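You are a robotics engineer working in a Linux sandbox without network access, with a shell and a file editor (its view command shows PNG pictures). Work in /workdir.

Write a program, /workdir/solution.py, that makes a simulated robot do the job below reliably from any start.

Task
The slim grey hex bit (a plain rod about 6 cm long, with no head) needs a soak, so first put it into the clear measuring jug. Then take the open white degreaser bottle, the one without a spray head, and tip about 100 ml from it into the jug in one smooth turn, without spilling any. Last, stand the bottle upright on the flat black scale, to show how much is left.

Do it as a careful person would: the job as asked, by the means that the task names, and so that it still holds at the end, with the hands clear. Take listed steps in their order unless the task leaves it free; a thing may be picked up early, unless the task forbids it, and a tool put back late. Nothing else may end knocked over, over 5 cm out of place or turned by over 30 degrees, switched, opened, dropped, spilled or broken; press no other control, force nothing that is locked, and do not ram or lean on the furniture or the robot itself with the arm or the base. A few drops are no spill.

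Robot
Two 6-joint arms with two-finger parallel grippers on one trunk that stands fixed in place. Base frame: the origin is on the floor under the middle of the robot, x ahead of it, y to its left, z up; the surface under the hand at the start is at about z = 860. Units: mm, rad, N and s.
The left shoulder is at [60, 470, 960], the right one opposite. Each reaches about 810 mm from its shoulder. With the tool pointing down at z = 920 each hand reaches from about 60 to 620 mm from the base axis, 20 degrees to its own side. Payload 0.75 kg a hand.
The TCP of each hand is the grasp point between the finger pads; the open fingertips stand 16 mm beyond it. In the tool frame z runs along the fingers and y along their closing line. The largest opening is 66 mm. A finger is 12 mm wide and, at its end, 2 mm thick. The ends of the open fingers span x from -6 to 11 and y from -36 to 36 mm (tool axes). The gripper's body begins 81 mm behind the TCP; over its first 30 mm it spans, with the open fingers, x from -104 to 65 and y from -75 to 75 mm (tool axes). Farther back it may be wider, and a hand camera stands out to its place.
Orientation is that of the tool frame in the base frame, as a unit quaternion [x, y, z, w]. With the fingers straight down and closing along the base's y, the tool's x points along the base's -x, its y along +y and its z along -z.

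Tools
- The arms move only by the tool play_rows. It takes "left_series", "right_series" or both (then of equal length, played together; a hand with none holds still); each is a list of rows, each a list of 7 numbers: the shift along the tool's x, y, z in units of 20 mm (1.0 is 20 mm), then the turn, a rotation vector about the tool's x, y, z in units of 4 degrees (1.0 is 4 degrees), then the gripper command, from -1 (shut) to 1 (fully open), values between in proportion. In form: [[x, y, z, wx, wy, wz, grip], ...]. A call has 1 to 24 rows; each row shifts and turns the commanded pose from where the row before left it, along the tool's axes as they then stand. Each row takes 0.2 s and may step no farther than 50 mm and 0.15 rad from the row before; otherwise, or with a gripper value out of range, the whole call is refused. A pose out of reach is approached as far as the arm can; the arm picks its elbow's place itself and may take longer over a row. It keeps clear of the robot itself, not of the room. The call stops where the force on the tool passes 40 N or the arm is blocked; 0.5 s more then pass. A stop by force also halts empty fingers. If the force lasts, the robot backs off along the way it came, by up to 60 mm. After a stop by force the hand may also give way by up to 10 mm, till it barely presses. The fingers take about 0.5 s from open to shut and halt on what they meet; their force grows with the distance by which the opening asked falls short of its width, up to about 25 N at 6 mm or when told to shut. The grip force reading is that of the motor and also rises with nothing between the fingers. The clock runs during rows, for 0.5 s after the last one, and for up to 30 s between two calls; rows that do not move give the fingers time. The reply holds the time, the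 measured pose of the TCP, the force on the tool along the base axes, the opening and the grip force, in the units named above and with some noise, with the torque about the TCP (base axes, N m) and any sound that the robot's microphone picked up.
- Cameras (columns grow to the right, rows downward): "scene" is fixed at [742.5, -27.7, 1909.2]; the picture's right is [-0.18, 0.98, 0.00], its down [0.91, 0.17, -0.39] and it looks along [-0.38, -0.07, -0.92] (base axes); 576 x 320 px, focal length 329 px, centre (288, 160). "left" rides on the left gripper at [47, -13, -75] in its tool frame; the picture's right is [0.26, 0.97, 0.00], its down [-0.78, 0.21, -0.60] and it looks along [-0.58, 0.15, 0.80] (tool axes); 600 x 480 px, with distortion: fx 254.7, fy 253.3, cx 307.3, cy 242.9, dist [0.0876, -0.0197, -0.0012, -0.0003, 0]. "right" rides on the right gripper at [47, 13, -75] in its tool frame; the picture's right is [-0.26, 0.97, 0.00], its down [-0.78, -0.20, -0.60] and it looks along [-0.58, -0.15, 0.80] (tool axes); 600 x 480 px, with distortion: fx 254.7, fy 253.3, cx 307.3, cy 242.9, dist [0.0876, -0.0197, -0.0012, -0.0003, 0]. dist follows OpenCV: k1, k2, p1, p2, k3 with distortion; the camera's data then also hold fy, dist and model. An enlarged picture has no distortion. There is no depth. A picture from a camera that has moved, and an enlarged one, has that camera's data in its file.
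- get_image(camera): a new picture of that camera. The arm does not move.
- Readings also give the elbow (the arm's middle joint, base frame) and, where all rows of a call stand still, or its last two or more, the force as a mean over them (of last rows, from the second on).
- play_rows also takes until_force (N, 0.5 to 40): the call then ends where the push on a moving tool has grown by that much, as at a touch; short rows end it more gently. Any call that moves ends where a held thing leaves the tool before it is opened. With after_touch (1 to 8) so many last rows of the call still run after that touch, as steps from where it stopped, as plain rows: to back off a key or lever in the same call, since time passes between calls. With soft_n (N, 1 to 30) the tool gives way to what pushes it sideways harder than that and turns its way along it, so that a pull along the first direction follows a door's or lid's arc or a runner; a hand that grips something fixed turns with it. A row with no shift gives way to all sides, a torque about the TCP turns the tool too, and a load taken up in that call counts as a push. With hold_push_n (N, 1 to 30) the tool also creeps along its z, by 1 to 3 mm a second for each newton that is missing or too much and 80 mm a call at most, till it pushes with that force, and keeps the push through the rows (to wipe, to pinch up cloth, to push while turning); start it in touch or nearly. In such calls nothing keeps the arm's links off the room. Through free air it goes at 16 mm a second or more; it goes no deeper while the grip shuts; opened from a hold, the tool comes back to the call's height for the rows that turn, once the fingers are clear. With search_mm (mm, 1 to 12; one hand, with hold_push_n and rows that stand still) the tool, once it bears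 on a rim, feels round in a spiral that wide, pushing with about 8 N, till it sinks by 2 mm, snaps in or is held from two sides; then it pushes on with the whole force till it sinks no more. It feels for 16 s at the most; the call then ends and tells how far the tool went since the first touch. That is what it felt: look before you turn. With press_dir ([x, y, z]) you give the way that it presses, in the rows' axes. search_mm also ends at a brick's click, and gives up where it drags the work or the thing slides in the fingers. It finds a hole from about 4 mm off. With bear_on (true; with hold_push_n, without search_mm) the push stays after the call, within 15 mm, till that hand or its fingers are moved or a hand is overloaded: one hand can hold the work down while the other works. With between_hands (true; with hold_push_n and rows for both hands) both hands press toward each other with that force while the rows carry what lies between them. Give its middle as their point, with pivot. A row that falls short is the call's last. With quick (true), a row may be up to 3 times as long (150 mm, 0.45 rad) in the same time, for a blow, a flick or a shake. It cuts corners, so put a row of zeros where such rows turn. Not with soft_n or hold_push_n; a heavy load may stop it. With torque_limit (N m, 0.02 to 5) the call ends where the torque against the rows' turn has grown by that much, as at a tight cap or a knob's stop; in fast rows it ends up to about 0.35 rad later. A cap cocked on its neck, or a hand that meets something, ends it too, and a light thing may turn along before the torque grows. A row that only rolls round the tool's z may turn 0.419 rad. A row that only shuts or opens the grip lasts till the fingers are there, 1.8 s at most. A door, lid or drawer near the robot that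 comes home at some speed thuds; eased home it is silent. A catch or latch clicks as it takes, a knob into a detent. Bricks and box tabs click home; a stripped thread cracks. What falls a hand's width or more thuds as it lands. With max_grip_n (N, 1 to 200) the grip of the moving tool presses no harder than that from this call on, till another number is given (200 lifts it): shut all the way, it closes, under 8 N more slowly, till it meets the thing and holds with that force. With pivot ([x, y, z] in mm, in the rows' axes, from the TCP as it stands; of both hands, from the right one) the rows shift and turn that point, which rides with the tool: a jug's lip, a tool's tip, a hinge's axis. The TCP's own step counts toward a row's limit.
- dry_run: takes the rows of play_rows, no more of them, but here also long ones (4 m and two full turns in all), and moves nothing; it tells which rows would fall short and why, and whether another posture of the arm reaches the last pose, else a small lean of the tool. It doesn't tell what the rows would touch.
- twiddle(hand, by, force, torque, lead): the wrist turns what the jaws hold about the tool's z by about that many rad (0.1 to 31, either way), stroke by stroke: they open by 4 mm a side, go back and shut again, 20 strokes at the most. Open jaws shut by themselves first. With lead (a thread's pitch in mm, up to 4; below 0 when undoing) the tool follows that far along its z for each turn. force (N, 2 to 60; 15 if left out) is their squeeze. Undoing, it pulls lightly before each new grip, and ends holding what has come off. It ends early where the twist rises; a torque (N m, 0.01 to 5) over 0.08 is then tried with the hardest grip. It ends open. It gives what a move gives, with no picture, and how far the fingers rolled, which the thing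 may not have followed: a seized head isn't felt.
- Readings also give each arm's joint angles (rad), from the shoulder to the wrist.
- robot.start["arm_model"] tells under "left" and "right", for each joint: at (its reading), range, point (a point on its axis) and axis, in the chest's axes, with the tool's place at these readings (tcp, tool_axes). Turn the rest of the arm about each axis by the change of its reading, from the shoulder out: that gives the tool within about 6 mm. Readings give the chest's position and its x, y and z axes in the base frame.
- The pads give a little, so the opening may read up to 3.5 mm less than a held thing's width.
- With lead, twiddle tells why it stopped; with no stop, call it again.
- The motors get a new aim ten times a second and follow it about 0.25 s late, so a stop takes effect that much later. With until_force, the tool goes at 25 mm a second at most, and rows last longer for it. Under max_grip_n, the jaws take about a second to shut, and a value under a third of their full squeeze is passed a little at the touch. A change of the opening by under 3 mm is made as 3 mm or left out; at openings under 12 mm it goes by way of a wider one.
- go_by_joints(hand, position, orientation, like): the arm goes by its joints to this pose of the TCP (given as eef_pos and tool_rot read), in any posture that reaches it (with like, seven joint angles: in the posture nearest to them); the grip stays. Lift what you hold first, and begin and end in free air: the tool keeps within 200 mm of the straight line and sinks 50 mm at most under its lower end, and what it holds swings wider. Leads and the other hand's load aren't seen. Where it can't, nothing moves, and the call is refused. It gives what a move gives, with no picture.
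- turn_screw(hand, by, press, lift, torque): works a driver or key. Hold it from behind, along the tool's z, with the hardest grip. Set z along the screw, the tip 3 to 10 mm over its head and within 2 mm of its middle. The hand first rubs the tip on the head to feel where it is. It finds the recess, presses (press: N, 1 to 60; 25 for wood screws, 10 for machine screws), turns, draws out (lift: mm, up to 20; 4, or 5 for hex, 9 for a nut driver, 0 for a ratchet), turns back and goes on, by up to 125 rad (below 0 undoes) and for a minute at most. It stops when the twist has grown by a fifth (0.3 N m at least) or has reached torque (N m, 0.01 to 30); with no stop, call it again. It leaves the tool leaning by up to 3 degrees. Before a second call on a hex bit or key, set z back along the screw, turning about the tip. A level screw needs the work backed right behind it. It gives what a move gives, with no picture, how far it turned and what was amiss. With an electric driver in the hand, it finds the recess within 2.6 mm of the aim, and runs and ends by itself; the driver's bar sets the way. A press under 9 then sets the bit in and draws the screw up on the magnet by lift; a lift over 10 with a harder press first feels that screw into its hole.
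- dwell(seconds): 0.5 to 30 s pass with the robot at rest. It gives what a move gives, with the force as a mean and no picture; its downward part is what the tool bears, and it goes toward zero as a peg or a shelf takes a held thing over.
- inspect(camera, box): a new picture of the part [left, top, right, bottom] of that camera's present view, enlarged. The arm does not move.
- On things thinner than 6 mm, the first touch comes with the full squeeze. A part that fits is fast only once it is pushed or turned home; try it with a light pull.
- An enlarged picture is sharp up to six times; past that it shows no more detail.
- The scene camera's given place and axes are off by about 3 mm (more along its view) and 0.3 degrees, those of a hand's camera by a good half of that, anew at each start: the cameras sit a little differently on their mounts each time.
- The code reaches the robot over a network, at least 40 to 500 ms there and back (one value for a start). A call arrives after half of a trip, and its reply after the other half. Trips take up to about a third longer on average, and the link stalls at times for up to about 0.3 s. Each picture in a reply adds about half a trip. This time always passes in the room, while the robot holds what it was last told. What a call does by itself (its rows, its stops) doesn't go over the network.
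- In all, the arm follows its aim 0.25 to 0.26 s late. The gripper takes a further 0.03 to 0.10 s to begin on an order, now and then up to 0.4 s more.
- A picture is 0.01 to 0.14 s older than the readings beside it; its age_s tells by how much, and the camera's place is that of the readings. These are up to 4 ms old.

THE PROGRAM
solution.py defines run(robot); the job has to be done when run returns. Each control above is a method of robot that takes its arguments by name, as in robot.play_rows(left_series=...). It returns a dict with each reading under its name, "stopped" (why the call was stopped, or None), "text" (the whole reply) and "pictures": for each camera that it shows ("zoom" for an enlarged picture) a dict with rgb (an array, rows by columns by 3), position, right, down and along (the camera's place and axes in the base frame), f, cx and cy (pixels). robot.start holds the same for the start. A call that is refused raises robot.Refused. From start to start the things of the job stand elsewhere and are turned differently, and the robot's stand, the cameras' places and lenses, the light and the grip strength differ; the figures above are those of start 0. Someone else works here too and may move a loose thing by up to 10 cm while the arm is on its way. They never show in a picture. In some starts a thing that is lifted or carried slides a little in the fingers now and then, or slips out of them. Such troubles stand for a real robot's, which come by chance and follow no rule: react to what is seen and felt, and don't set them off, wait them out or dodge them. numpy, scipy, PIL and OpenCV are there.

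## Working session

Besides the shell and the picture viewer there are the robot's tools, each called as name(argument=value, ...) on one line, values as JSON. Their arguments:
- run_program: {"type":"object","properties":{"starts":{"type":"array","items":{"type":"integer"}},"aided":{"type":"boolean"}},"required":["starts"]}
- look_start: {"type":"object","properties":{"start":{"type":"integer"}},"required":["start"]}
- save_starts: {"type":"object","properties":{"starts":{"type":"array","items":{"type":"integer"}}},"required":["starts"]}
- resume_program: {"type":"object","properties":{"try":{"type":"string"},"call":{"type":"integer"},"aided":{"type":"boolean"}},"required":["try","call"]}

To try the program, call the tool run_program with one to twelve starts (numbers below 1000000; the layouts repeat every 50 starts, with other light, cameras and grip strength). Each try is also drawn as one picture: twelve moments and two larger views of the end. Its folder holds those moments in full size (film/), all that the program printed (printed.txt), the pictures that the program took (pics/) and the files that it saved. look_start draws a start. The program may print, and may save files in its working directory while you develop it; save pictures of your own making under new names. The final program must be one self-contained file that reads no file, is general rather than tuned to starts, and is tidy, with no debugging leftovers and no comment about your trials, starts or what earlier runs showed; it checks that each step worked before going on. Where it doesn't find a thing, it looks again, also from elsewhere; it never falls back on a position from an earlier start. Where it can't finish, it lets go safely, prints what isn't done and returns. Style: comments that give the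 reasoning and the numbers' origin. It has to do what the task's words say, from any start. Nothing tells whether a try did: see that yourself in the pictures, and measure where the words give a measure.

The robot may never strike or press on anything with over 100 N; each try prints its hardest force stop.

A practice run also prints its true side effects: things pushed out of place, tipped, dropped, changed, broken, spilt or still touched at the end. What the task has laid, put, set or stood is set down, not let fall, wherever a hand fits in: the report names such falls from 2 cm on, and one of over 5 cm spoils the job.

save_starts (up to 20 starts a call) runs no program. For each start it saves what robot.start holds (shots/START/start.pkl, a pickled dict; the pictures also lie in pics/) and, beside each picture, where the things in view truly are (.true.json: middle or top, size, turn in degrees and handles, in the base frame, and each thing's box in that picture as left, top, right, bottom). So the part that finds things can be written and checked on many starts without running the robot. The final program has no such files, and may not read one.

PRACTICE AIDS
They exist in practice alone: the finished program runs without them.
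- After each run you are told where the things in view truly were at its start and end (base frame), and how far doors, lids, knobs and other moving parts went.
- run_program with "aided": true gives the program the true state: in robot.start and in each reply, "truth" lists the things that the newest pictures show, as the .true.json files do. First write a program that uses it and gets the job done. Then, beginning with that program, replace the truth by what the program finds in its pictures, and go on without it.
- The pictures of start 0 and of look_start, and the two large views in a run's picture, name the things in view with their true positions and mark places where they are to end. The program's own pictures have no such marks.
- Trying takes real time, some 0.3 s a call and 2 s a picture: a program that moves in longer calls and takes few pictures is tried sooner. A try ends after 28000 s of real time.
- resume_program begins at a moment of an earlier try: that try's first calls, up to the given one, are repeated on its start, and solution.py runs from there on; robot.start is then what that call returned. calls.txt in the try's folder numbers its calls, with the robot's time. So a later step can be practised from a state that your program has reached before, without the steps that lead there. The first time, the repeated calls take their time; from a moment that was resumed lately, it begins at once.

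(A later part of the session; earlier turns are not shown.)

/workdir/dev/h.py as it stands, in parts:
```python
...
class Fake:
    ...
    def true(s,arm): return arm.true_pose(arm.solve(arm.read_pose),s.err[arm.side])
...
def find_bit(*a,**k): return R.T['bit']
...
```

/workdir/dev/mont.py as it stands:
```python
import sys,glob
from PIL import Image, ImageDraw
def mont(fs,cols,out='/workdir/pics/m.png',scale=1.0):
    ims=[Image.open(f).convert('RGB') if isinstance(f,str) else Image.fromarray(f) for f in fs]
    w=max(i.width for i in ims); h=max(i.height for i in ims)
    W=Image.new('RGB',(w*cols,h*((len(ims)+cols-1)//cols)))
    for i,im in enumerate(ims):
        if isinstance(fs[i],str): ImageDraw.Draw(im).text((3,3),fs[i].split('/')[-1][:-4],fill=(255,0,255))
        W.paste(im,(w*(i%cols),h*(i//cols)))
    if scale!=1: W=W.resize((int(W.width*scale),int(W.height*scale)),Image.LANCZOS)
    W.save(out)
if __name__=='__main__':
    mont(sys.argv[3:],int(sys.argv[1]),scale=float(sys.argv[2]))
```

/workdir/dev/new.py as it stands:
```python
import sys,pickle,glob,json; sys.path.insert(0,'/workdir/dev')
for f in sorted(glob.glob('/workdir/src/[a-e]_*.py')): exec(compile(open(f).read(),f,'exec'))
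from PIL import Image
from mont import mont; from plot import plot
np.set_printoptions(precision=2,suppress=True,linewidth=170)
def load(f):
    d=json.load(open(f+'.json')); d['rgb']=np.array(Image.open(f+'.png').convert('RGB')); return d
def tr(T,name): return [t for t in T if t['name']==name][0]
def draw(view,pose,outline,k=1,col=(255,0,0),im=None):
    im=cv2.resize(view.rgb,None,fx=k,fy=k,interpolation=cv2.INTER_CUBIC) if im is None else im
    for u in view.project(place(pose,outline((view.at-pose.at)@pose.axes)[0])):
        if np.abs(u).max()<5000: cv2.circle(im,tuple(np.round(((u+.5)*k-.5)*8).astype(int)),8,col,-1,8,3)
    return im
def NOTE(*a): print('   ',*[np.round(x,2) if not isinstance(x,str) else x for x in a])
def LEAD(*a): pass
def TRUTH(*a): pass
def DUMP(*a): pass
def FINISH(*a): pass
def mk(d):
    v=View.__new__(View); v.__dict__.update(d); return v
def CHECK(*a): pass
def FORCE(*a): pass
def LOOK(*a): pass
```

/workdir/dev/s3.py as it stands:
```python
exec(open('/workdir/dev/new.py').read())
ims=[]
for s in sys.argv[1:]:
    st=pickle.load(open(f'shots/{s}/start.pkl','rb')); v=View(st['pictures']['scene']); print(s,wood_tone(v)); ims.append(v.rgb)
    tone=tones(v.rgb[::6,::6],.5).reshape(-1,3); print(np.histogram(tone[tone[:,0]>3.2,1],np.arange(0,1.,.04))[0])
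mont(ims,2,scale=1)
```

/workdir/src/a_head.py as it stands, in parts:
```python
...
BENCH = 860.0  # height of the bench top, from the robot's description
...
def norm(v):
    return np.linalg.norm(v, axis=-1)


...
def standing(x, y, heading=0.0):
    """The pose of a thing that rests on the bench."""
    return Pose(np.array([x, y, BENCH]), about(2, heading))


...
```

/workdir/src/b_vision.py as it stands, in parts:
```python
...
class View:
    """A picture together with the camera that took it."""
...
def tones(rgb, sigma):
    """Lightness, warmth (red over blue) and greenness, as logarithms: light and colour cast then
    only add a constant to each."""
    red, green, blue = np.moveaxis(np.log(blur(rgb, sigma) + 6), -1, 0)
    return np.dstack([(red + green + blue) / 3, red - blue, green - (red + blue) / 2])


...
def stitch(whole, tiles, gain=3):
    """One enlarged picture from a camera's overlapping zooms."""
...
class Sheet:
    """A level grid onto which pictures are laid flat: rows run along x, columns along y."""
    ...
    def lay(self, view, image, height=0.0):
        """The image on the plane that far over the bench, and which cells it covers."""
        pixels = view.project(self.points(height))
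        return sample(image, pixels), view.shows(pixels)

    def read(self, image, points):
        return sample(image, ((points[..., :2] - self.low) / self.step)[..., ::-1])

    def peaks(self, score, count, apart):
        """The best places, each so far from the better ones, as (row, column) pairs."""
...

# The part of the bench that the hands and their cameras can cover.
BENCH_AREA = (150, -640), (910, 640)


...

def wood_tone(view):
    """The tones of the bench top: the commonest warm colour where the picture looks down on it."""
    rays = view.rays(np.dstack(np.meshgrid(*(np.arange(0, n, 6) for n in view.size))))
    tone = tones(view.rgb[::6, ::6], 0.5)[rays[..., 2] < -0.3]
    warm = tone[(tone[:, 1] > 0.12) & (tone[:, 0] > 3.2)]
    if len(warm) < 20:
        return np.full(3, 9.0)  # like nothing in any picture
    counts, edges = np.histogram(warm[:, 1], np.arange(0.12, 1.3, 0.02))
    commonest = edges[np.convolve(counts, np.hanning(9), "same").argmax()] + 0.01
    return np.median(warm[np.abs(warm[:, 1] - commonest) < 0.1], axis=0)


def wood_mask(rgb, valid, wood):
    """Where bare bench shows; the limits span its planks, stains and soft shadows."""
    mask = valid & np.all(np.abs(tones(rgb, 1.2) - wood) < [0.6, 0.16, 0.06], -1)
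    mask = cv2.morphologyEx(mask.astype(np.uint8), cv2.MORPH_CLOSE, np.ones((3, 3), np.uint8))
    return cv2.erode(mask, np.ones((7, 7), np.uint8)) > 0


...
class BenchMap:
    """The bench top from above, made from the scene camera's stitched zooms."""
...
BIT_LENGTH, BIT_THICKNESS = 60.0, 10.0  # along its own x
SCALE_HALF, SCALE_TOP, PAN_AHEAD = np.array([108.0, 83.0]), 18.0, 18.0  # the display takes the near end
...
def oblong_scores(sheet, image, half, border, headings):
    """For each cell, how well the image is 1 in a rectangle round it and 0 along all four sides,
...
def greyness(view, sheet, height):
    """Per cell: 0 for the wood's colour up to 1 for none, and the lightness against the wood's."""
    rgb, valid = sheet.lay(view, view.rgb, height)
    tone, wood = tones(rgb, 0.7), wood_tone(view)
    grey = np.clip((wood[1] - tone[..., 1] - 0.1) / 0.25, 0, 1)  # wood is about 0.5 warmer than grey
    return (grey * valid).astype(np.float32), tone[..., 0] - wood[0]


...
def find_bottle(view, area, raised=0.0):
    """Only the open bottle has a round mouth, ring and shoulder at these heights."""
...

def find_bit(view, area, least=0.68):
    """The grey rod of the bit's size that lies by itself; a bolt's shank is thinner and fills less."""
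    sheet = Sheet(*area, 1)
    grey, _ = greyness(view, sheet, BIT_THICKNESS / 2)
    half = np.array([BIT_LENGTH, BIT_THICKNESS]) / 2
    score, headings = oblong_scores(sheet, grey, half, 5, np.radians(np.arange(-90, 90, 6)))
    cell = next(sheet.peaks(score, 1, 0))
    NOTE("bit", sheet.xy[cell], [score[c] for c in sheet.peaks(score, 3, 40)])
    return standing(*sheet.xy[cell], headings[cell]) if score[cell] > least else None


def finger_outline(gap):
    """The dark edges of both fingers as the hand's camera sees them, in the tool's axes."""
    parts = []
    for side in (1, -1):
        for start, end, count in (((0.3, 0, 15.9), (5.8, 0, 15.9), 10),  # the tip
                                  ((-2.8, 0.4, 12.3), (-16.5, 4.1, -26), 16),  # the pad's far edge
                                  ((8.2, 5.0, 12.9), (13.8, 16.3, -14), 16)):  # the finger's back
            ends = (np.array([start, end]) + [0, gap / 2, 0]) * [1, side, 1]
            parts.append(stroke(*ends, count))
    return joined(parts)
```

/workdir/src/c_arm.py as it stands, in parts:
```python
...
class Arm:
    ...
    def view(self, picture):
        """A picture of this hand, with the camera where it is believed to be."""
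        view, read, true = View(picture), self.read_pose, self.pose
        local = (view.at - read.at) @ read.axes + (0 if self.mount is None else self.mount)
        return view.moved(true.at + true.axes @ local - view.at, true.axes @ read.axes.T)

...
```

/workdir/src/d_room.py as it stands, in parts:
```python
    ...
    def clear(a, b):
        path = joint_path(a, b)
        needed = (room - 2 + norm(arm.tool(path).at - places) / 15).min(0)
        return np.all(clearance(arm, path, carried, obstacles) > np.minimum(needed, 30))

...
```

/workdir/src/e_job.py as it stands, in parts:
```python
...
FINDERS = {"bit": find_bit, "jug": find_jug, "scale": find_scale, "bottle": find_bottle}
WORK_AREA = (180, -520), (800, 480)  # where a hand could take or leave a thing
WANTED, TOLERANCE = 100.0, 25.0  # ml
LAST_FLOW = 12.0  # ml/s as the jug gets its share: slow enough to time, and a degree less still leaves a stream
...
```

View /workdir/pics/m.png

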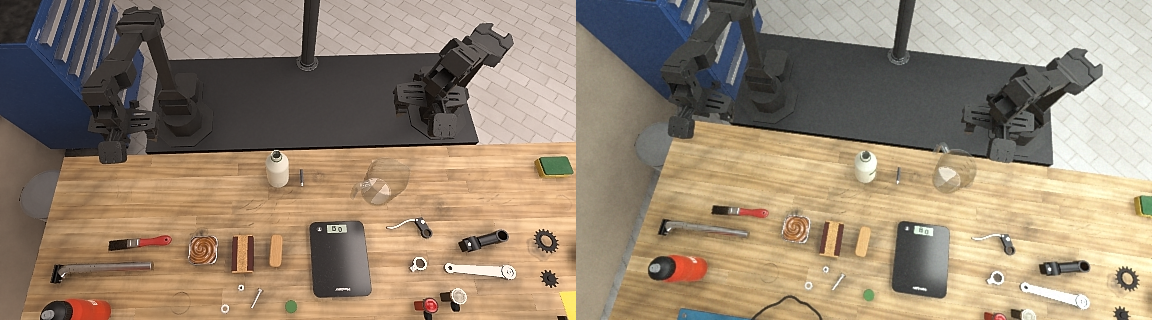

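```bash
cd /workdir && python3 - <<'EOF'
p='src/b_vision.py'; s=open(p).read()
a=s.index('def wood_tone'); b=s.index('def wood_mask')
s=s[:a]+'''def wood_tone(view):
    """The tones of the bench top: the commonest colour where the picture looks down on it. Warm
    colours count for more, as under a warm lamp even grey things are a little warm."""
    rays = view.rays(np.dstack(np.meshgrid(*(np.arange(0, n, 6) for n in view.size))))
    ahead = view.at[0] + rays[..., 0] * (BENCH - view.at[2]) / np.minimum(rays[..., 2], -0.3)
    tone = tones(view.rgb[::6, ::6], 0.5)[(rays[..., 2] < -0.3) & (ahead > WORK_AREA[0][0])]
    warm = tone[(tone[:, 1] > 0.12) & (tone[:, 0] > 3.2)]
    if len(warm) < 20:
        return np.full(3, 9.0)  # like nothing in any picture
    counts, edges = np.histogram(warm[:, 1], np.arange(0.12, 1.3, 0.02), weights=warm[:, 1])
    commonest = edges[np.convolve(counts, np.hanning(9), "same").argmax()] + 0.01
    return np.median(warm[np.abs(warm[:, 1] - commonest) < 0.1], axis=0)


'''+s[b:]
s=s.replace('''# The part of the bench that the hands and their cameras can cover.
BENCH_AREA = (150, -640), (910, 640)
''','''BENCH_AREA = (150, -640), (910, 640)  # what the hands' cameras can cover
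WORK_AREA = (180, -520), (800, 480)  # where a hand could take or leave a thing
''')
open(p,'w').write(s)
p='src/e_job.py'; s=open(p).read()
s=s.replace("WORK_AREA = (180, -520), (800, 480)  # where a hand could take or leave a thing\n","")
open(p,'w').write(s)
EOF
python3 dev/s3.py 2 3 | grep -v '^\['
```

```text
2 [5.05 0.51 0.03]
3 [5.17 0.42 0.07]
```

save_starts(starts=[100,101,102,103,104,105,106,107,108,109,110,111,112,113,114,115,116,117,118,119])

```text
shots/100: start.pkl, pics/000_scene.true.json, pics/000_right.true.json, pics/000_left.true.json
shots/101: start.pkl, pics/000_scene.true.json, pics/000_right.true.json, pics/000_left.true.json
shots/102: start.pkl, pics/000_scene.true.json, pics/000_right.true.json, pics/000_left.true.json
shots/103: start.pkl, pics/000_scene.true.json, pics/000_right.true.json, pics/000_left.true.json
shots/104: start.pkl, pics/000_scene.true.json, pics/000_right.true.json, pics/000_left.true.json
shots/105: start.pkl, pics/000_scene.true.json, pics/000_right.true.json, pics/000_left.true.json
shots/106: start.pkl, pics/000_scene.true.json, pics/000_right.true.json, pics/000_left.true.json
shots/107: start.pkl, pics/000_scene.true.json, pics/000_right.true.json, pics/000_left.true.json
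shots/108: start.pkl, pics/000_scene.true.json, pics/000_right.true.json, pics/000_left.true.json
shots/109: start.pkl, pics/000_scene.true.json, pics/000_right.true.json, pics/000_left.true.json
shots/110: start.pkl, pics/000_scene.true.json, pics/000_right.true.json, pics/000_left.true.json
shots/111: start.pkl, pics/000_scene.true.json, pics/000_right.true.json, pics/000_left.true.json
shots/112: start.pkl, pics/000_scene.true.json, pics/000_right.true.json, pics/000_left.true.json
shots/113: start.pkl, pics/000_scene.true.json, pics/000_right.true.json, pics/000_left.true.json
shots/114: start.pkl, pics/000_scene.true.json, pics/000_right.true.json, pics/000_left.true.json
shots/115: start.pkl, pics/000_scene.true.json, pics/000_right.true.json, pics/000_left.true.json
shots/116: start.pkl, pics/000_scene.true.json, pics/000_right.true.json, pics/000_left.true.json
shots/117: start.pkl, pics/000_scene.true.json, pics/000_right.true.json, pics/000_left.true.json
shots/118: start.pkl, pics/000_scene.true.json, pics/000_right.true.json, pics/000_left.true.json
shots/119: start.pkl, pics/000_scene.true.json, pics/000_right.true.json, pics/000_left.true.json
```

save_starts(starts=[150,151,152,153,154,155,156,157,158,159,160,161,162,163,164,165,166,167,168,169])

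```text
shots/150: start.pkl, pics/000_scene.true.json, pics/000_right.true.json, pics/000_left.true.json
shots/151: start.pkl, pics/000_scene.true.json, pics/000_right.true.json, pics/000_left.true.json
shots/152: start.pkl, pics/000_scene.true.json, pics/000_right.true.json, pics/000_left.true.json
shots/153: start.pkl, pics/000_scene.true.json, pics/000_right.true.json, pics/000_left.true.json
shots/154: start.pkl, pics/000_scene.true.json, pics/000_right.true.json, pics/000_left.true.json
shots/155: start.pkl, pics/000_scene.true.json, pics/000_right.true.json, pics/000_left.true.json
shots/156: start.pkl, pics/000_scene.true.json, pics/000_right.true.json, pics/000_left.true.json
shots/157: start.pkl, pics/000_scene.true.json, pics/000_right.true.json, pics/000_left.true.json
shots/158: start.pkl, pics/000_scene.true.json, pics/000_right.true.json, pics/000_left.true.json
shots/159: start.pkl, pics/000_scene.true.json, pics/000_right.true.json, pics/000_left.true.json
shots/160: start.pkl, pics/000_scene.true.json, pics/000_right.true.json, pics/000_left.true.json
shots/161: start.pkl, pics/000_scene.true.json, pics/000_right.true.json, pics/000_left.true.json
shots/162: start.pkl, pics/000_scene.true.json, pics/000_right.true.json, pics/000_left.true.json
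shots/163: start.pkl, pics/000_scene.true.json, pics/000_right.true.json, pics/000_left.true.json
shots/164: start.pkl, pics/000_scene.true.json, pics/000_right.true.json, pics/000_left.true.json
shots/165: start.pkl, pics/000_scene.true.json, pics/000_right.true.json, pics/000_left.true.json
shots/166: start.pkl, pics/000_scene.true.json, pics/000_right.true.json, pics/000_left.true.json
shots/167: start.pkl, pics/000_scene.true.json, pics/000_right.true.json, pics/000_left.true.json
shots/168: start.pkl, pics/000_scene.true.json, pics/000_right.true.json, pics/000_left.true.json
shots/169: start.pkl, pics/000_scene.true.json, pics/000_right.true.json, pics/000_left.true.json
```

save_starts(starts=[200,201,202,203,204,205,206,207,208,209,210,211,212,213,214,215,216,217,218,219])

```text
shots/200: start.pkl, pics/000_scene.true.json, pics/000_right.true.json, pics/000_left.true.json
shots/201: start.pkl, pics/000_scene.true.json, pics/000_right.true.json, pics/000_left.true.json
shots/202: start.pkl, pics/000_scene.true.json, pics/000_right.true.json, pics/000_left.true.json
shots/203: start.pkl, pics/000_scene.true.json, pics/000_right.true.json, pics/000_left.true.json
shots/204: start.pkl, pics/000_scene.true.json, pics/000_right.true.json, pics/000_left.true.json
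shots/205: start.pkl, pics/000_scene.true.json, pics/000_right.true.json, pics/000_left.true.json
shots/206: start.pkl, pics/000_scene.true.json, pics/000_right.true.json, pics/000_left.true.json
shots/207: start.pkl, pics/000_scene.true.json, pics/000_right.true.json, pics/000_left.true.json
shots/208: start.pkl, pics/000_scene.true.json, pics/000_right.true.json, pics/000_left.true.json
shots/209: start.pkl, pics/000_scene.true.json, pics/000_right.true.json, pics/000_left.true.json
shots/210: start.pkl, pics/000_scene.true.json, pics/000_right.true.json, pics/000_left.true.json
shots/211: start.pkl, pics/000_scene.true.json, pics/000_right.true.json, pics/000_left.true.json
shots/212: start.pkl, pics/000_scene.true.json, pics/000_right.true.json, pics/000_left.true.json
shots/213: start.pkl, pics/000_scene.true.json, pics/000_right.true.json, pics/000_left.true.json
shots/214: start.pkl, pics/000_scene.true.json, pics/000_right.true.json, pics/000_left.true.json
shots/215: start.pkl, pics/000_scene.true.json, pics/000_right.true.json, pics/000_left.true.json
shots/216: start.pkl, pics/000_scene.true.json, pics/000_right.true.json, pics/000_left.true.json
shots/217: start.pkl, pics/000_scene.true.json, pics/000_right.true.json, pics/000_left.true.json
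shots/218: start.pkl, pics/000_scene.true.json, pics/000_right.true.json, pics/000_left.true.json
shots/219: start.pkl, pics/000_scene.true.json, pics/000_right.true.json, pics/000_left.true.json
```

save_starts(starts=[250,251,252,253,254,255,256,257,258,259,260,261,262,263,264,265,266,267,268,269])

```text
shots/250: start.pkl, pics/000_scene.true.json, pics/000_right.true.json, pics/000_left.true.json
shots/251: start.pkl, pics/000_scene.true.json, pics/000_right.true.json, pics/000_left.true.json
shots/252: start.pkl, pics/000_scene.true.json, pics/000_right.true.json, pics/000_left.true.json
shots/253: start.pkl, pics/000_scene.true.json, pics/000_right.true.json, pics/000_left.true.json
shots/254: start.pkl, pics/000_scene.true.json, pics/000_right.true.json, pics/000_left.true.json
shots/255: start.pkl, pics/000_scene.true.json, pics/000_right.true.json, pics/000_left.true.json
shots/256: start.pkl, pics/000_scene.true.json, pics/000_right.true.json, pics/000_left.true.json
shots/257: start.pkl, pics/000_scene.true.json, pics/000_right.true.json, pics/000_left.true.json
shots/258: start.pkl, pics/000_scene.true.json, pics/000_right.true.json, pics/000_left.true.json
shots/259: start.pkl, pics/000_scene.true.json, pics/000_right.true.json, pics/000_left.true.json
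shots/260: start.pkl, pics/000_scene.true.json, pics/000_right.true.json, pics/000_left.true.json
shots/261: start.pkl, pics/000_scene.true.json, pics/000_right.true.json, pics/000_left.true.json
shots/262: start.pkl, pics/000_scene.true.json, pics/000_right.true.json, pics/000_left.true.json
shots/263: start.pkl, pics/000_scene.true.json, pics/000_right.true.json, pics/000_left.true.json
shots/264: start.pkl, pics/000_scene.true.json, pics/000_right.true.json, pics/000_left.true.json
shots/265: start.pkl, pics/000_scene.true.json, pics/000_right.true.json, pics/000_left.true.json
shots/266: start.pkl, pics/000_scene.true.json, pics/000_right.true.json, pics/000_left.true.json
shots/267: start.pkl, pics/000_scene.true.json, pics/000_right.true.json, pics/000_left.true.json
shots/268: start.pkl, pics/000_scene.true.json, pics/000_right.true.json, pics/000_left.true.json
shots/269: start.pkl, pics/000_scene.true.json, pics/000_right.true.json, pics/000_left.true.json
```

```bash
cd /workdir && cat > dev/s4.py <<'EOF'
exec(open('/workdir/dev/new.py').read())
import os
L=[]
def NOTE(*a): L.append(a)
for s in sorted(os.listdir('shots'),key=int):
    st=pickle.load(open(f'shots/{s}/start.pkl','rb')); v=stitch(View(st['pictures']['scene']),[])
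    T=json.load(open(f'shots/{s}/pics/000_scene.true.json')); T=T if isinstance(T,list) else T.get('things',T)
    m=BenchMap(v); out=[s,str(wood_tone(v)),f'bare {m.wood[80:150,250:450].mean():.2f}']
    for name,tn,f in(('bit','long hex bit',find_bit),('jug','jug',find_jug),('bottle','degreaser bottle',find_bottle),('scale','kitchen scale pan',find_scale)):
        L.clear(); p=f(v,WORK_AREA); t=[x for x in T if x['name']==tn]
        c=np.array(t[0].get('centre') or t[0].get('top'))[:2] if t else None
        e=norm(L[0][1][:2]+([18,0] if name=='scale' else 0)-c) if t else -1
        sc=np.round(np.hstack(L[0][2:]),2)
        out.append(f"{name} {'ok' if p is not None and e<12 else 'MISS' if p is None else 'WRONG'} {e:.0f} {sc[:2]}")
    print(*out,flush=True)
EOF
timeout 550 python3 dev/s4.py > dev/s4.txt; wc -l dev/s4.txt; grep -E "MISS|WRONG" dev/s4.txt | cut -c1-200; awk '{print $0}' dev/s4.txt | grep -o "bare [0-9.]*" | sort | head -5
```

```text
100 dev/s4.txt
0 [5.13 0.41 0.04] bare 0.90 bit MISS 399 [0.66 0.56] jug ok 4 [0.68 0.53] bottle ok 4 [0.61 0.27] scale ok 4 [0.88 0.72]
2 [5.05 0.51 0.03] bare 0.87 bit MISS 7 [0.64 0.6 ] jug ok 7 [0.59 0.47] bottle MISS 4 [0.37 0.24] scale ok 7 [0.81 0.69]
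3 [5.2  0.41 0.07] bare 0.95 bit MISS 401 [0.66 0.56] jug ok 5 [0.75 0.52] bottle MISS 3 [0.51 0.19] scale ok 4 [0.8  0.76]
4 [5.25 0.27 0.03] bare 0.87 bit MISS 4 [0.67 0.48] jug ok 3 [0.8  0.58] bottle ok 4 [0.65 0.11] scale ok 3 [0.86 0.9 ]
6 [5.22 0.35 0.03] bare 0.97 bit MISS 10 [0.66 0.53] jug ok 9 [0.83 0.63] bottle ok 9 [0.67 0.22] scale ok 10 [0.93 0.56]
7 [5.22 0.35 0.03] bare 0.92 bit MISS 7 [0.65 0.59] jug ok 4 [0.92 0.61] bottle MISS 490 [0.21 0.23] scale ok 6 [0.93 0.75]
11 [5.09 0.4  0.06] bare 0.90 bit WRONG 402 [0.7  0.65] jug ok 3 [0.8  0.52] bottle MISS 2 [0.32 0.24] scale ok 3 [0.92 0.7 ]
12 [5.17 0.48 0.05] bare 0.88 bit ok 9 [0.7 0.5] jug ok 5 [1.03 0.72] bottle MISS 7 [0.49 0.26] scale ok 8 [0.93 0.92]
14 [5.08 0.37 0.03] bare 0.95 bit MISS 8 [0.68 0.49] jug ok 9 [0.81 0.55] bottle ok 8 [0.59 0.27] scale ok 8 [0.85 0.72]
15 [5.02 0.38 0.03] bare 0.93 bit WRONG 399 [0.69 0.67] jug ok 7 [0.78 0.48] bottle ok 2 [0.66 0.26] scale ok 7 [0.9  0.82]
16 [5.12 0.45 0.05] bare 0.88 bit WRONG 401 [0.68 0.62] jug ok 5 [0.84 0.52] bottle ok 3 [0.65 0.27] scale ok 3 [0.9  0.79]
100 [5.26 0.42 0.04] bare 0.87 bit MISS 400 [0.65 0.65] jug ok 4 [1.03 0.67] bottle ok 5 [0.68 0.28] scale ok 4 [0.93 0.94]
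102 [5.08 0.43 0.04] bare 0.91 bit ok 9 [0.75 0.72] jug ok 12 [0.61 0.47] bottle ok 12 [0.55 0.14] scale WRONG 12 [0.83 0.68]
103 [5.16 0.3  0.03] bare 0.95 bit MISS 397 [0.53 0.5 ] jug ok 2 [0.69 0.5 ] bottle MISS 3 [0.41 0.19] scale ok 2 [0.73 0.81]
104 [5.15 0.34 0.05] bare 0.97 bit MISS 3 [0.66 0.59] jug ok 2 [0.83 0.56] bottle MISS 1 [0.42 0.12] scale ok 1 [0.91 0.88]
107 [5.19 0.37 0.04] bare 0.90 bit MISS 7 [0.66 0.59] jug ok 8 [0.88 0.6 ] bottle ok 7 [0.55 0.31] scale ok 9 [0.91 0.71]
108 [5.2  0.42 0.04] bare 0.91 bit ok 5 [0.69 0.66] jug ok 2 [0.98 0.59] bottle MISS 3 [0.5  0.25] scale ok 4 [0.93 0.88]
110 [5.   0.39 0.04] bare 0.89 bit ok 2 [0.71 0.67] jug ok 1 [0.73 0.5 ] bottle MISS 1 [0.52 0.21] scale ok 3 [0.85 0.91]
111 [5.18 0.38 0.03] bare 0.92 bit MISS 1 [0.62 0.46] jug ok 3 [0.87 0.57] bottle ok 3 [0.66 0.21] scale ok 3 [0.87 0.81]
113 [5.11 0.37 0.05] bare 0.80 bit WRONG 401 [0.69 0.57] jug ok 6 [0.82 0.52] bottle MISS 5 [0.52 0.16] scale ok 5 [0.85 0.86]
114 [5.2  0.32 0.06] bare 0.94 bit MISS 8 [0.67 0.45] jug ok 10 [0.83 0.55] bottle ok 7 [0.62 0.16] scale ok 9 [0.86 1.  ]
150 [5.15 0.4  0.03] bare 0.84 bit MISS 397 [0.59 0.47] jug ok 7 [0.78 0.61] bottle MISS 8 [0.47 0.16] scale ok 7 [0.82 0.91]
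152 [5.24 0.29 0.05] bare 0.88 bit MISS 7 [0.56 0.44] jug ok 6 [0.71 0.57] bottle MISS 5 [0.32 0.21] scale ok 7 [0.75 0.55]
153 [5.1  0.37 0.03] bare 0.93 bit MISS 393 [0.68 0.67] jug ok 4 [0.74 0.54] bottle MISS 6 [0.48 0.27] scale ok 6 [0.93 0.92]
156 [5.22 0.35 0.05] bare 0.96 bit MISS 1 [0.65 0.5 ] jug ok 0 [0.89 0.65] bottle ok 1 [0.53 0.24] scale ok 1 [0.85 0.7 ]
157 [5.01 0.33 0.05] bare 0.77 bit WRONG 401 [0.69 0.6 ] jug ok 4 [0.77 0.55] bottle MISS 5 [0.52 0.3 ] scale ok 5 [0.84 0.86]
159 [5.19 0.37 0.05] bare 0.80 bit MISS 397 [0.57 0.49] jug ok 1 [0.77 0.55] bottle MISS 1 [0.41 0.27] scale ok 0 [0.76 0.92]
160 [5.12 0.57 0.02] bare 0.83 bit MISS 4 [0.66 0.62] jug ok 3 [0.83 0.52] bottle ok 2 [0.61 0.24] scale ok 3 [0.94 0.94]
161 [5.03 0.4  0.06] bare 0.91 bit WRONG 407 [0.75 0.69] jug ok 5 [0.87 0.52] bottle MISS 5 [0.47 0.21] scale ok 7 [0.9  0.83]
162 [5.17 0.34 0.05] bare 0.87 bit ok 2 [0.73 0.45] jug ok 2 [0.81 0.62] bottle MISS 1 [0.51 0.26] scale ok 2 [0.91 0.75]
163 [5.14 0.48 0.08] bare 0.83 bit MISS 3 [0.65 0.64] jug ok 1 [0.85 0.51] bottle ok 1 [0.73 0.19] scale ok 2 [0.93 0.79]
164 [5.19 0.39 0.04] bare 0.93 bit MISS 440 [0.51 0.33] jug ok 2 [0.84 0.52] bottle MISS 4 [0.25 0.45] scale ok 2 [0.92 0.77]
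167 [5.04 0.48 0.05] bare 0.92 bit WRONG 407 [0.76 0.6 ] jug ok 4 [0.66 0.52] bottle MISS 4 [0.48 0.12] scale ok 3 [0.66 0.83]
169 [5.24 0.33 0.04] bare 0.90 bit MISS 6 [0.65 0.56] jug ok 9 [0.83 0.57] bottle ok 5 [0.65 0.29] scale ok 9 [0.9  0.84]
200 [5.14 0.31 0.05] bare 0.86 bit MISS 7 [0.66 0.43] jug ok 4 [0.93 0.61] bottle ok 7 [0.68 0.26] scale ok 4 [0.9  0.93]
205 [5.14 0.31 0.01] bare 0.87 bit ok 1 [0.71 0.63] jug ok 2 [0.74 0.49] bottle MISS 1 [0.5  0.31] scale ok 3 [0.93 0.86]
207 [5.08 0.44 0.03] bare 0.90 bit MISS 4 [0.59 0.5 ] jug ok 4 [0.91 0.6 ] bottle ok 4 [0.67 0.25] scale ok 5 [0.87 0.84]
210 [5.07 0.44 0.06] bare 0.89 bit WRONG 405 [0.74 0.72] jug ok 8 [0.59 0.49] bottle ok 9 [0.52 0.11] scale ok 10 [0.63 0.64]
213 [5.13 0.47 0.01] bare 0.82 bit MISS 404 [0.63 0.59] jug ok 2 [0.8  0.46] bottle ok 4 [0.57 0.32] scale ok 5 [0.88 0.69]
214 [5.22 0.31 0.04] bare 0.98 bit MISS 2 [0.66 0.5 ] jug ok 0 [0.81 0.56] bottle ok 4 [0.58 0.22] scale ok 1 [0.94 0.9 ]
217 [5.16 0.41 0.05] bare 0.91 bit WRONG 405 [0.7  0.66] jug ok 4 [0.86 0.61] bottle ok 6 [0.59 0.22] scale ok 7 [0.95 0.61]
250 [5.16 0.41 0.03] bare 0.82 bit MISS 397 [0.63 0.48] jug ok 8 [0.73 0.57] bottle MISS 5 [0.42 0.2 ] scale ok 8 [0.69 0.84]
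251 [5.19 0.39 0.05] bare 0.83 bit MISS 393 [0.62 0.6 ] jug ok 4 [0.7  0.54] bottle MISS 5 [0.46 0.18] scale ok 5 [0.87 0.78]
252 [5.14 0.3  0.04] bare 0.87 bit MISS 399 [0.64 0.62] jug ok 2 [0.57 0.43] bottle MISS 4 [0.41 0.18] scale ok 3 [0.85 0.68]
253 [5.13 0.36 0.02] bare 0.93 bit MISS 3 [0.63 0.59] jug ok 2 [0.81 0.52] bottle ok 1 [0.61 0.29] scale ok 4 [0.9  0.78]
254 [5.3  0.41 0.05] bare 0.88 bit MISS 401 [0.65 0.62] jug ok 3 [0.92 0.6 ] bottle ok 6 [0.63 0.12] scale ok 5 [0.86 0.92]
255 [5.26 0.4  0.03] bare 0.89 bit MISS 6 [0.61 0.47] jug ok 2 [0.8  0.54] bottle ok 7 [0.58 0.25] scale ok 4 [0.91 0.99]
256 [5.18 0.35 0.05] bare 0.97 bit MISS 4 [0.65 0.61] jug ok 6 [0.8  0.57] bottle MISS 6 [0.49 0.17] scale ok 6 [0.92 0.83]
257 [5.11 0.36 0.04] bare 0.91 bit MISS 398 [0.63 0.49] jug ok 3 [0.91 0.62] bottle ok 2 [0.59 0.33] scale ok 3 [0.9  0.77]
259 [5.2  0.38 0.04] bare 0.85 bit MISS 410 [0.62 0.62] jug WRONG 14 [0.96 0.64] bottle ok 12 [0.53 0.23] scale WRONG 14 [0.88 0.79]
261 [5.33 0.32 0.04] bare 0.91 bit MISS 4 [0.61 0.59] jug ok 6 [0.94 0.6 ] bottle MISS 5 [0.51 0.21] scale ok 7 [0.89 0.91]
263 [5.22 0.34 0.05] bare 0.78 bit WRONG 388 [0.68 0.55] jug ok 8 [0.79 0.53] bottle MISS 9 [0.49 0.17] scale ok 9 [0.76 0.86]
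267 [5.12 0.27 0.05] bare 0.85 bit MISS 5 [0.61 0.44] jug ok 5 [0.78 0.6 ] bottle ok 4 [0.57 0.3 ] scale ok 5 [0.89 0.62]
bare 0.77
bare 0.77
bare 0.77
bare 0.77
bare 0.78
```

```bash
cd /workdir && for d in runs/019_* runs/02[0-2]_*; do echo "$(basename $d) $(grep -m4 -E '^(bit|jug|scale|bottle) \[' $d/log.txt | sed -E 's/^([a-z]+) \[[^]]*\]/\1/' | tr '\n' ' ')"; done; cat > dev/s5.py <<'EOF'
exec(open('/workdir/dev/new.py').read())
import re,os
def NOTE(*a): pass
def overview(d):
    fs=sorted(glob.glob(f'runs/{d}/pics/*.json')); k=[i for i,f in enumerate(fs) if 'scene' in f and not f.endswith('000_scene.json')][0]
    tiles=[]
    for f in fs[k+1:]:
        if 'zoom' not in f: break
        tiles.append(View(load(f[:-5])))
    return stitch(View(load(fs[k][:-5])),tiles)
if __name__=='__main__':
  ims=[];O={}
  for d in sorted(os.listdir('runs')):
    if d[:3] not in('019','020','021','022','023'): continue
    v=overview(d); b=find_bit(v,WORK_AREA); O[d]=(v.__dict__,b.at)
    row=[]
    for c in(b.at[:2],b.at[:2]+[369,-150]):
        sh=Sheet(c-45,c+45,.5); rgb,_=sh.lay(v,v.rgb,5); row.append(rgb[:180,:180])
    ims.append(np.hstack(row))
  pickle.dump(O,open('dev/overviews.pkl','wb')); mont(ims,5,scale=.85)
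EOF
python3 dev/s5.py
```

```text
019_start19 bit [0.8  0.59 0.48] jug 1.0 0.78 scale 0.93 0.5 bottle [0.33 0.26 0.26] 
019_start4 bit [0.79 0.44 0.39] jug 0.97 0.66 scale 0.83 0.53 bottle [0.16 0.23 0.17] 
019_start53 bit [0.82 0.62 0.48] jug 1.02 0.71 scale 0.91 0.57 bottle [0.29 0.19 0.22] 
019_start7 bit [0.81 0.61 0.47] jug 1.08 0.79 scale 0.93 0.5 bottle [0.28 0.31 0.19] 
020_start19 bit [0.8  0.59 0.48] jug 1.0 0.78 scale 0.93 0.5 bottle [0.33 0.26 0.26] 
020_start7 bit [0.81 0.61 0.47] jug 1.08 0.79 scale 0.93 0.5 bottle [0.28 0.31 0.19] 
021_start0 bit [0.8  0.65 0.49] jug 0.89 0.63 scale 0.9 0.76 bottle [0.35 0.34 0.34] 
021_start19 bit [0.8  0.59 0.48] jug 1.0 0.78 scale 0.93 0.5 bottle [0.33 0.26 0.26] 
021_start4 bit [0.79 0.44 0.39] jug 0.97 0.66 scale 0.83 0.53 bottle [0.16 0.23 0.17] 
021_start53 bit [0.82 0.62 0.48] jug 1.02 0.7 scale 0.91 0.57 bottle [0.31 0.18 0.22] 
021_start6 bit [0.79 0.52 0.45] jug 0.97 0.72 scale 0.9 0.51 bottle [0.3  0.24 0.25] 
021_start9 bit [0.84 0.49 0.36] jug 1.1 0.77 scale 0.92 0.5 bottle [0.32 0.24 0.35] 
022_start123451 bit [0.84 0.62 0.47] jug 1.02 0.74 scale 0.92 0.51 bottle [0.36 0.34 0.35] 
022_start310010 bit [0.85 0.68 0.54] jug 0.95 0.69 scale 0.95 0.75 bottle [0.28 0.3  0.27] 
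022_start424212 bit [0.84 0.65 0.48] jug 0.95 0.68 scale 0.86 0.69 bottle [0.41 0.21 0.24] 
022_start555505 bit [0.85 0.65 0.54] jug 1.05 0.73 scale 0.92 0.52 bottle [0.34 0.39 0.38] 
022_start70002 bit [0.87 0.61 0.44] jug 0.95 0.68 scale 0.88 0.5 bottle [0.16 0.2  0.22] 
022_start811 bit [0.82 0.63 0.5 ] jug 0.96 0.64 scale 0.81 0.69 bottle [0.19 0.23 0.24] 
022_start9008 bit [0.84 0.59 0.41] jug 1.0 0.72 scale 0.8 0.69 bottle [0.14 0.18 0.14] 
022_start999913 bit [0.83 0.66 0.49] jug 1.0 0.68 scale 0.86 0.57 bottle [0.25 0.18 0.22] 
```

View /workdir/pics/m.png

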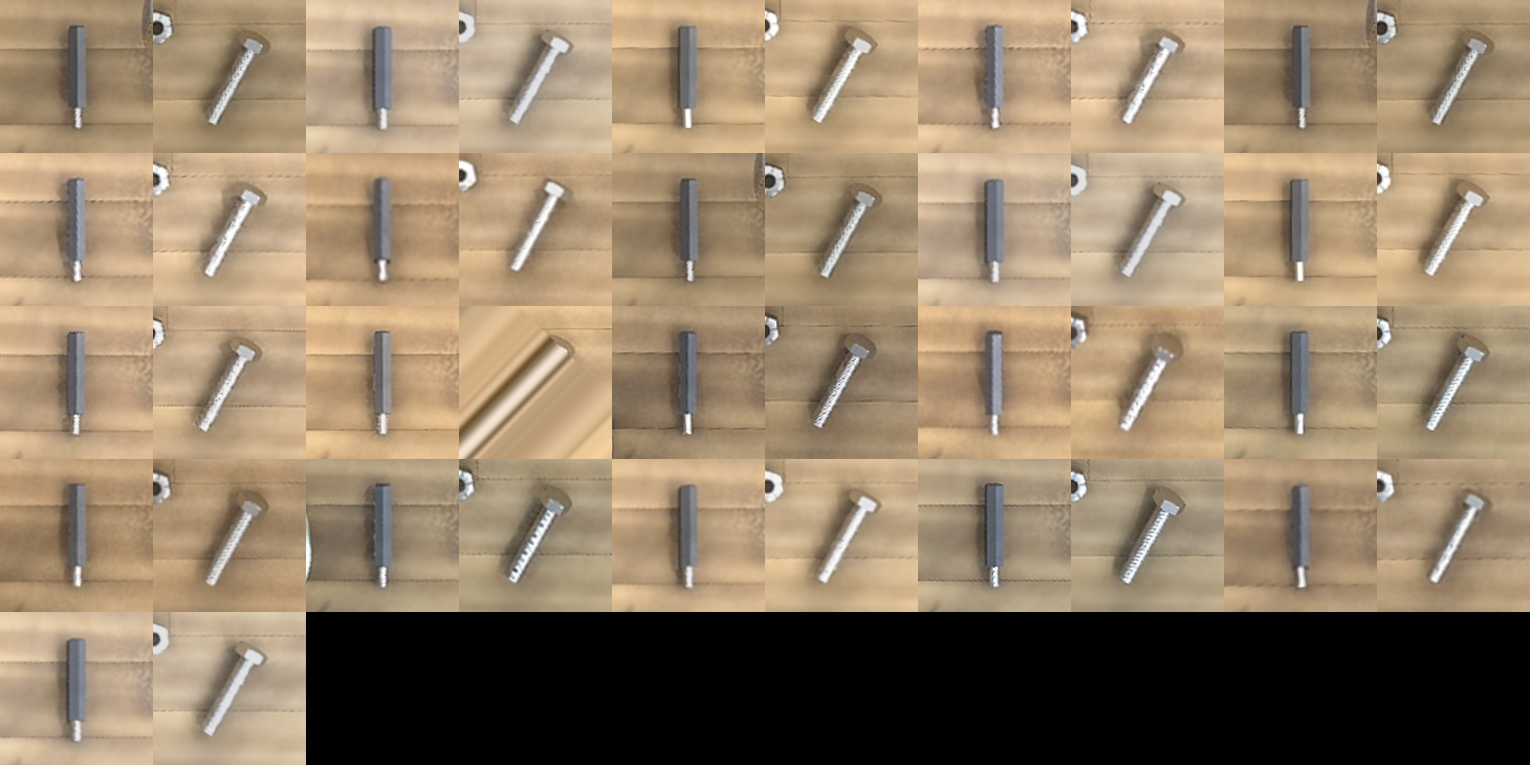

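```bash
cd /workdir && python3 - <<'EOF'
p='src/b_vision.py'; s=open(p).read()
a=s.index('def find_bit'); b=s.index('def finger_outline')
s=s[:a]+'''def find_bit(view, area, least=0.56):
    """The dull grey rod of the bit's size that lies by itself. It scores about 0.75; a bolt, which
    is thinner and shines brighter than the wood, 0.45 at the most."""
    sheet = Sheet(*area, 1)
    grey, lightness = greyness(view, sheet, BIT_THICKNESS / 2)
    dull = grey * np.interp(lightness, [-0.15, 0.05], [1, 0.55]).astype(np.float32)
    half = np.array([BIT_LENGTH, BIT_THICKNESS]) / 2
    score, headings = oblong_scores(sheet, dull, half, 5, np.radians(np.arange(-90, 90, 6)))
    cell = next(sheet.peaks(score, 1, 0))
    NOTE("bit", sheet.xy[cell], [score[c] for c in sheet.peaks(score, 3, 40)])
    return standing(*sheet.xy[cell], headings[cell]) if score[cell] > least else None


'''+s[b:]
open(p,'w').write(s)
EOF
cat > dev/s6.py <<'EOF'
exec(open('/workdir/dev/new.py').read())
import os
L=[]
def NOTE(*a): L.append(a)
O=pickle.load(open('dev/overviews.pkl','rb')); seen=set()
for d,(v,at) in O.items():
    if d[4:] in seen: continue
    seen.add(d[4:]); v=mk(v); L.clear(); b=find_bit(v,WORK_AREA); find_bottle(v,WORK_AREA)
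    sheet=Sheet(*WORK_AREA,4); grey,l=greyness(v,sheet,SCALE_TOP); sc,_=oblong_scores(sheet,np.maximum(.7*grey,l<-.7).astype(np.float32),SCALE_HALF,10,np.radians(np.arange(-90,90,5)))
    print(d,b.at[:2]-at[:2],np.array(L[0][2]),'bottle',np.array(L[1][2]),'scale',np.array([sc[c] for c in sheet.peaks(sc,2,150)]))
R=[]
for s in sorted(os.listdir('shots'),key=int):
    st=pickle.load(open(f'shots/{s}/start.pkl','rb')); v=stitch(View(st['pictures']['scene']),[])
    T=json.load(open(f'shots/{s}/pics/000_scene.true.json')); T=T if isinstance(T,list) else T.get('things',T)
    t=[x for x in T if x['name']=='long hex bit']; L.clear(); find_bit(v,WORK_AREA)
    R.append((int(s),norm(L[0][1]-t[0]['centre'][:2]) if t else -1,*L[0][2][:2]))
R=np.array(R); print(R[R[:,1]>15]); g=R[R[:,1]<15]; print(np.percentile(g[:,2],[0,5,50]),np.percentile(g[:,3],[50,95,100]))
EOF
python3 dev/s6.py
```

```text
019_start19 [0. 0.] [0.77 0.39 0.34] bottle [0.93 0.33 0.21] scale [0.93 0.24]
019_start4 [0. 0.] [0.77 0.41 0.29] bottle [0.86 0.12 0.11] scale [0.83 0.22]
019_start53 [0. 0.] [0.79 0.39 0.37] bottle [0.94 0.27 0.34] scale [0.91 0.14]
019_start7 [0. 0.] [0.77 0.39 0.39] bottle [0.81 0.36 0.28] scale [0.93 0.25]
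021_start0 [0. 0.] [0.78 0.42 0.35] bottle [0.81 0.29] scale [0.9  0.23]
021_start6 [0. 0.] [0.76 0.34 0.34] bottle [0.84 0.16 0.24] scale [0.9  0.16]
021_start9 [0. 0.] [0.8  0.35 0.31] bottle [0.91 0.22 0.18] scale [0.92 0.22]
022_start123451 [0. 0.] [0.8  0.5  0.41] bottle [0.94 0.29 0.24] scale [0.92 0.23]
022_start310010 [0. 0.] [0.72 0.48 0.47] bottle [0.89 0.18 0.32] scale [0.95 0.27]
022_start424212 [0. 0.] [0.81 0.43 0.42] bottle [0.89 0.22 0.24] scale [0.86 0.25]
022_start555505 [-1.  0.] [0.79 0.5  0.42] bottle [0.93 0.35 0.4 ] scale [0.92 0.23]
022_start70002 [0. 0.] [0.83 0.41 0.36] bottle [0.91 0.25 0.17] scale [0.88 0.23]
022_start811 [0. 0.] [0.79 0.47 0.44] bottle [0.81 0.32 0.19] scale [0.81 0.22]
022_start9008 [-1.  0.] [0.81 0.38 0.38] bottle [0.94 0.15 0.29] scale [0.8  0.23]
022_start999913 [0. 0.] [0.79 0.43 0.4 ] bottle [0.79 0.36 0.24] scale [0.86 0.22]
[[150.   584.67   0.47   0.43]
 [164.   415.91   0.35   0.33]
 [250.   397.08   0.39   0.36]
 [257.   397.78   0.4    0.39]]
[0.46 0.52 0.64] [0.41 0.48 0.55]
```

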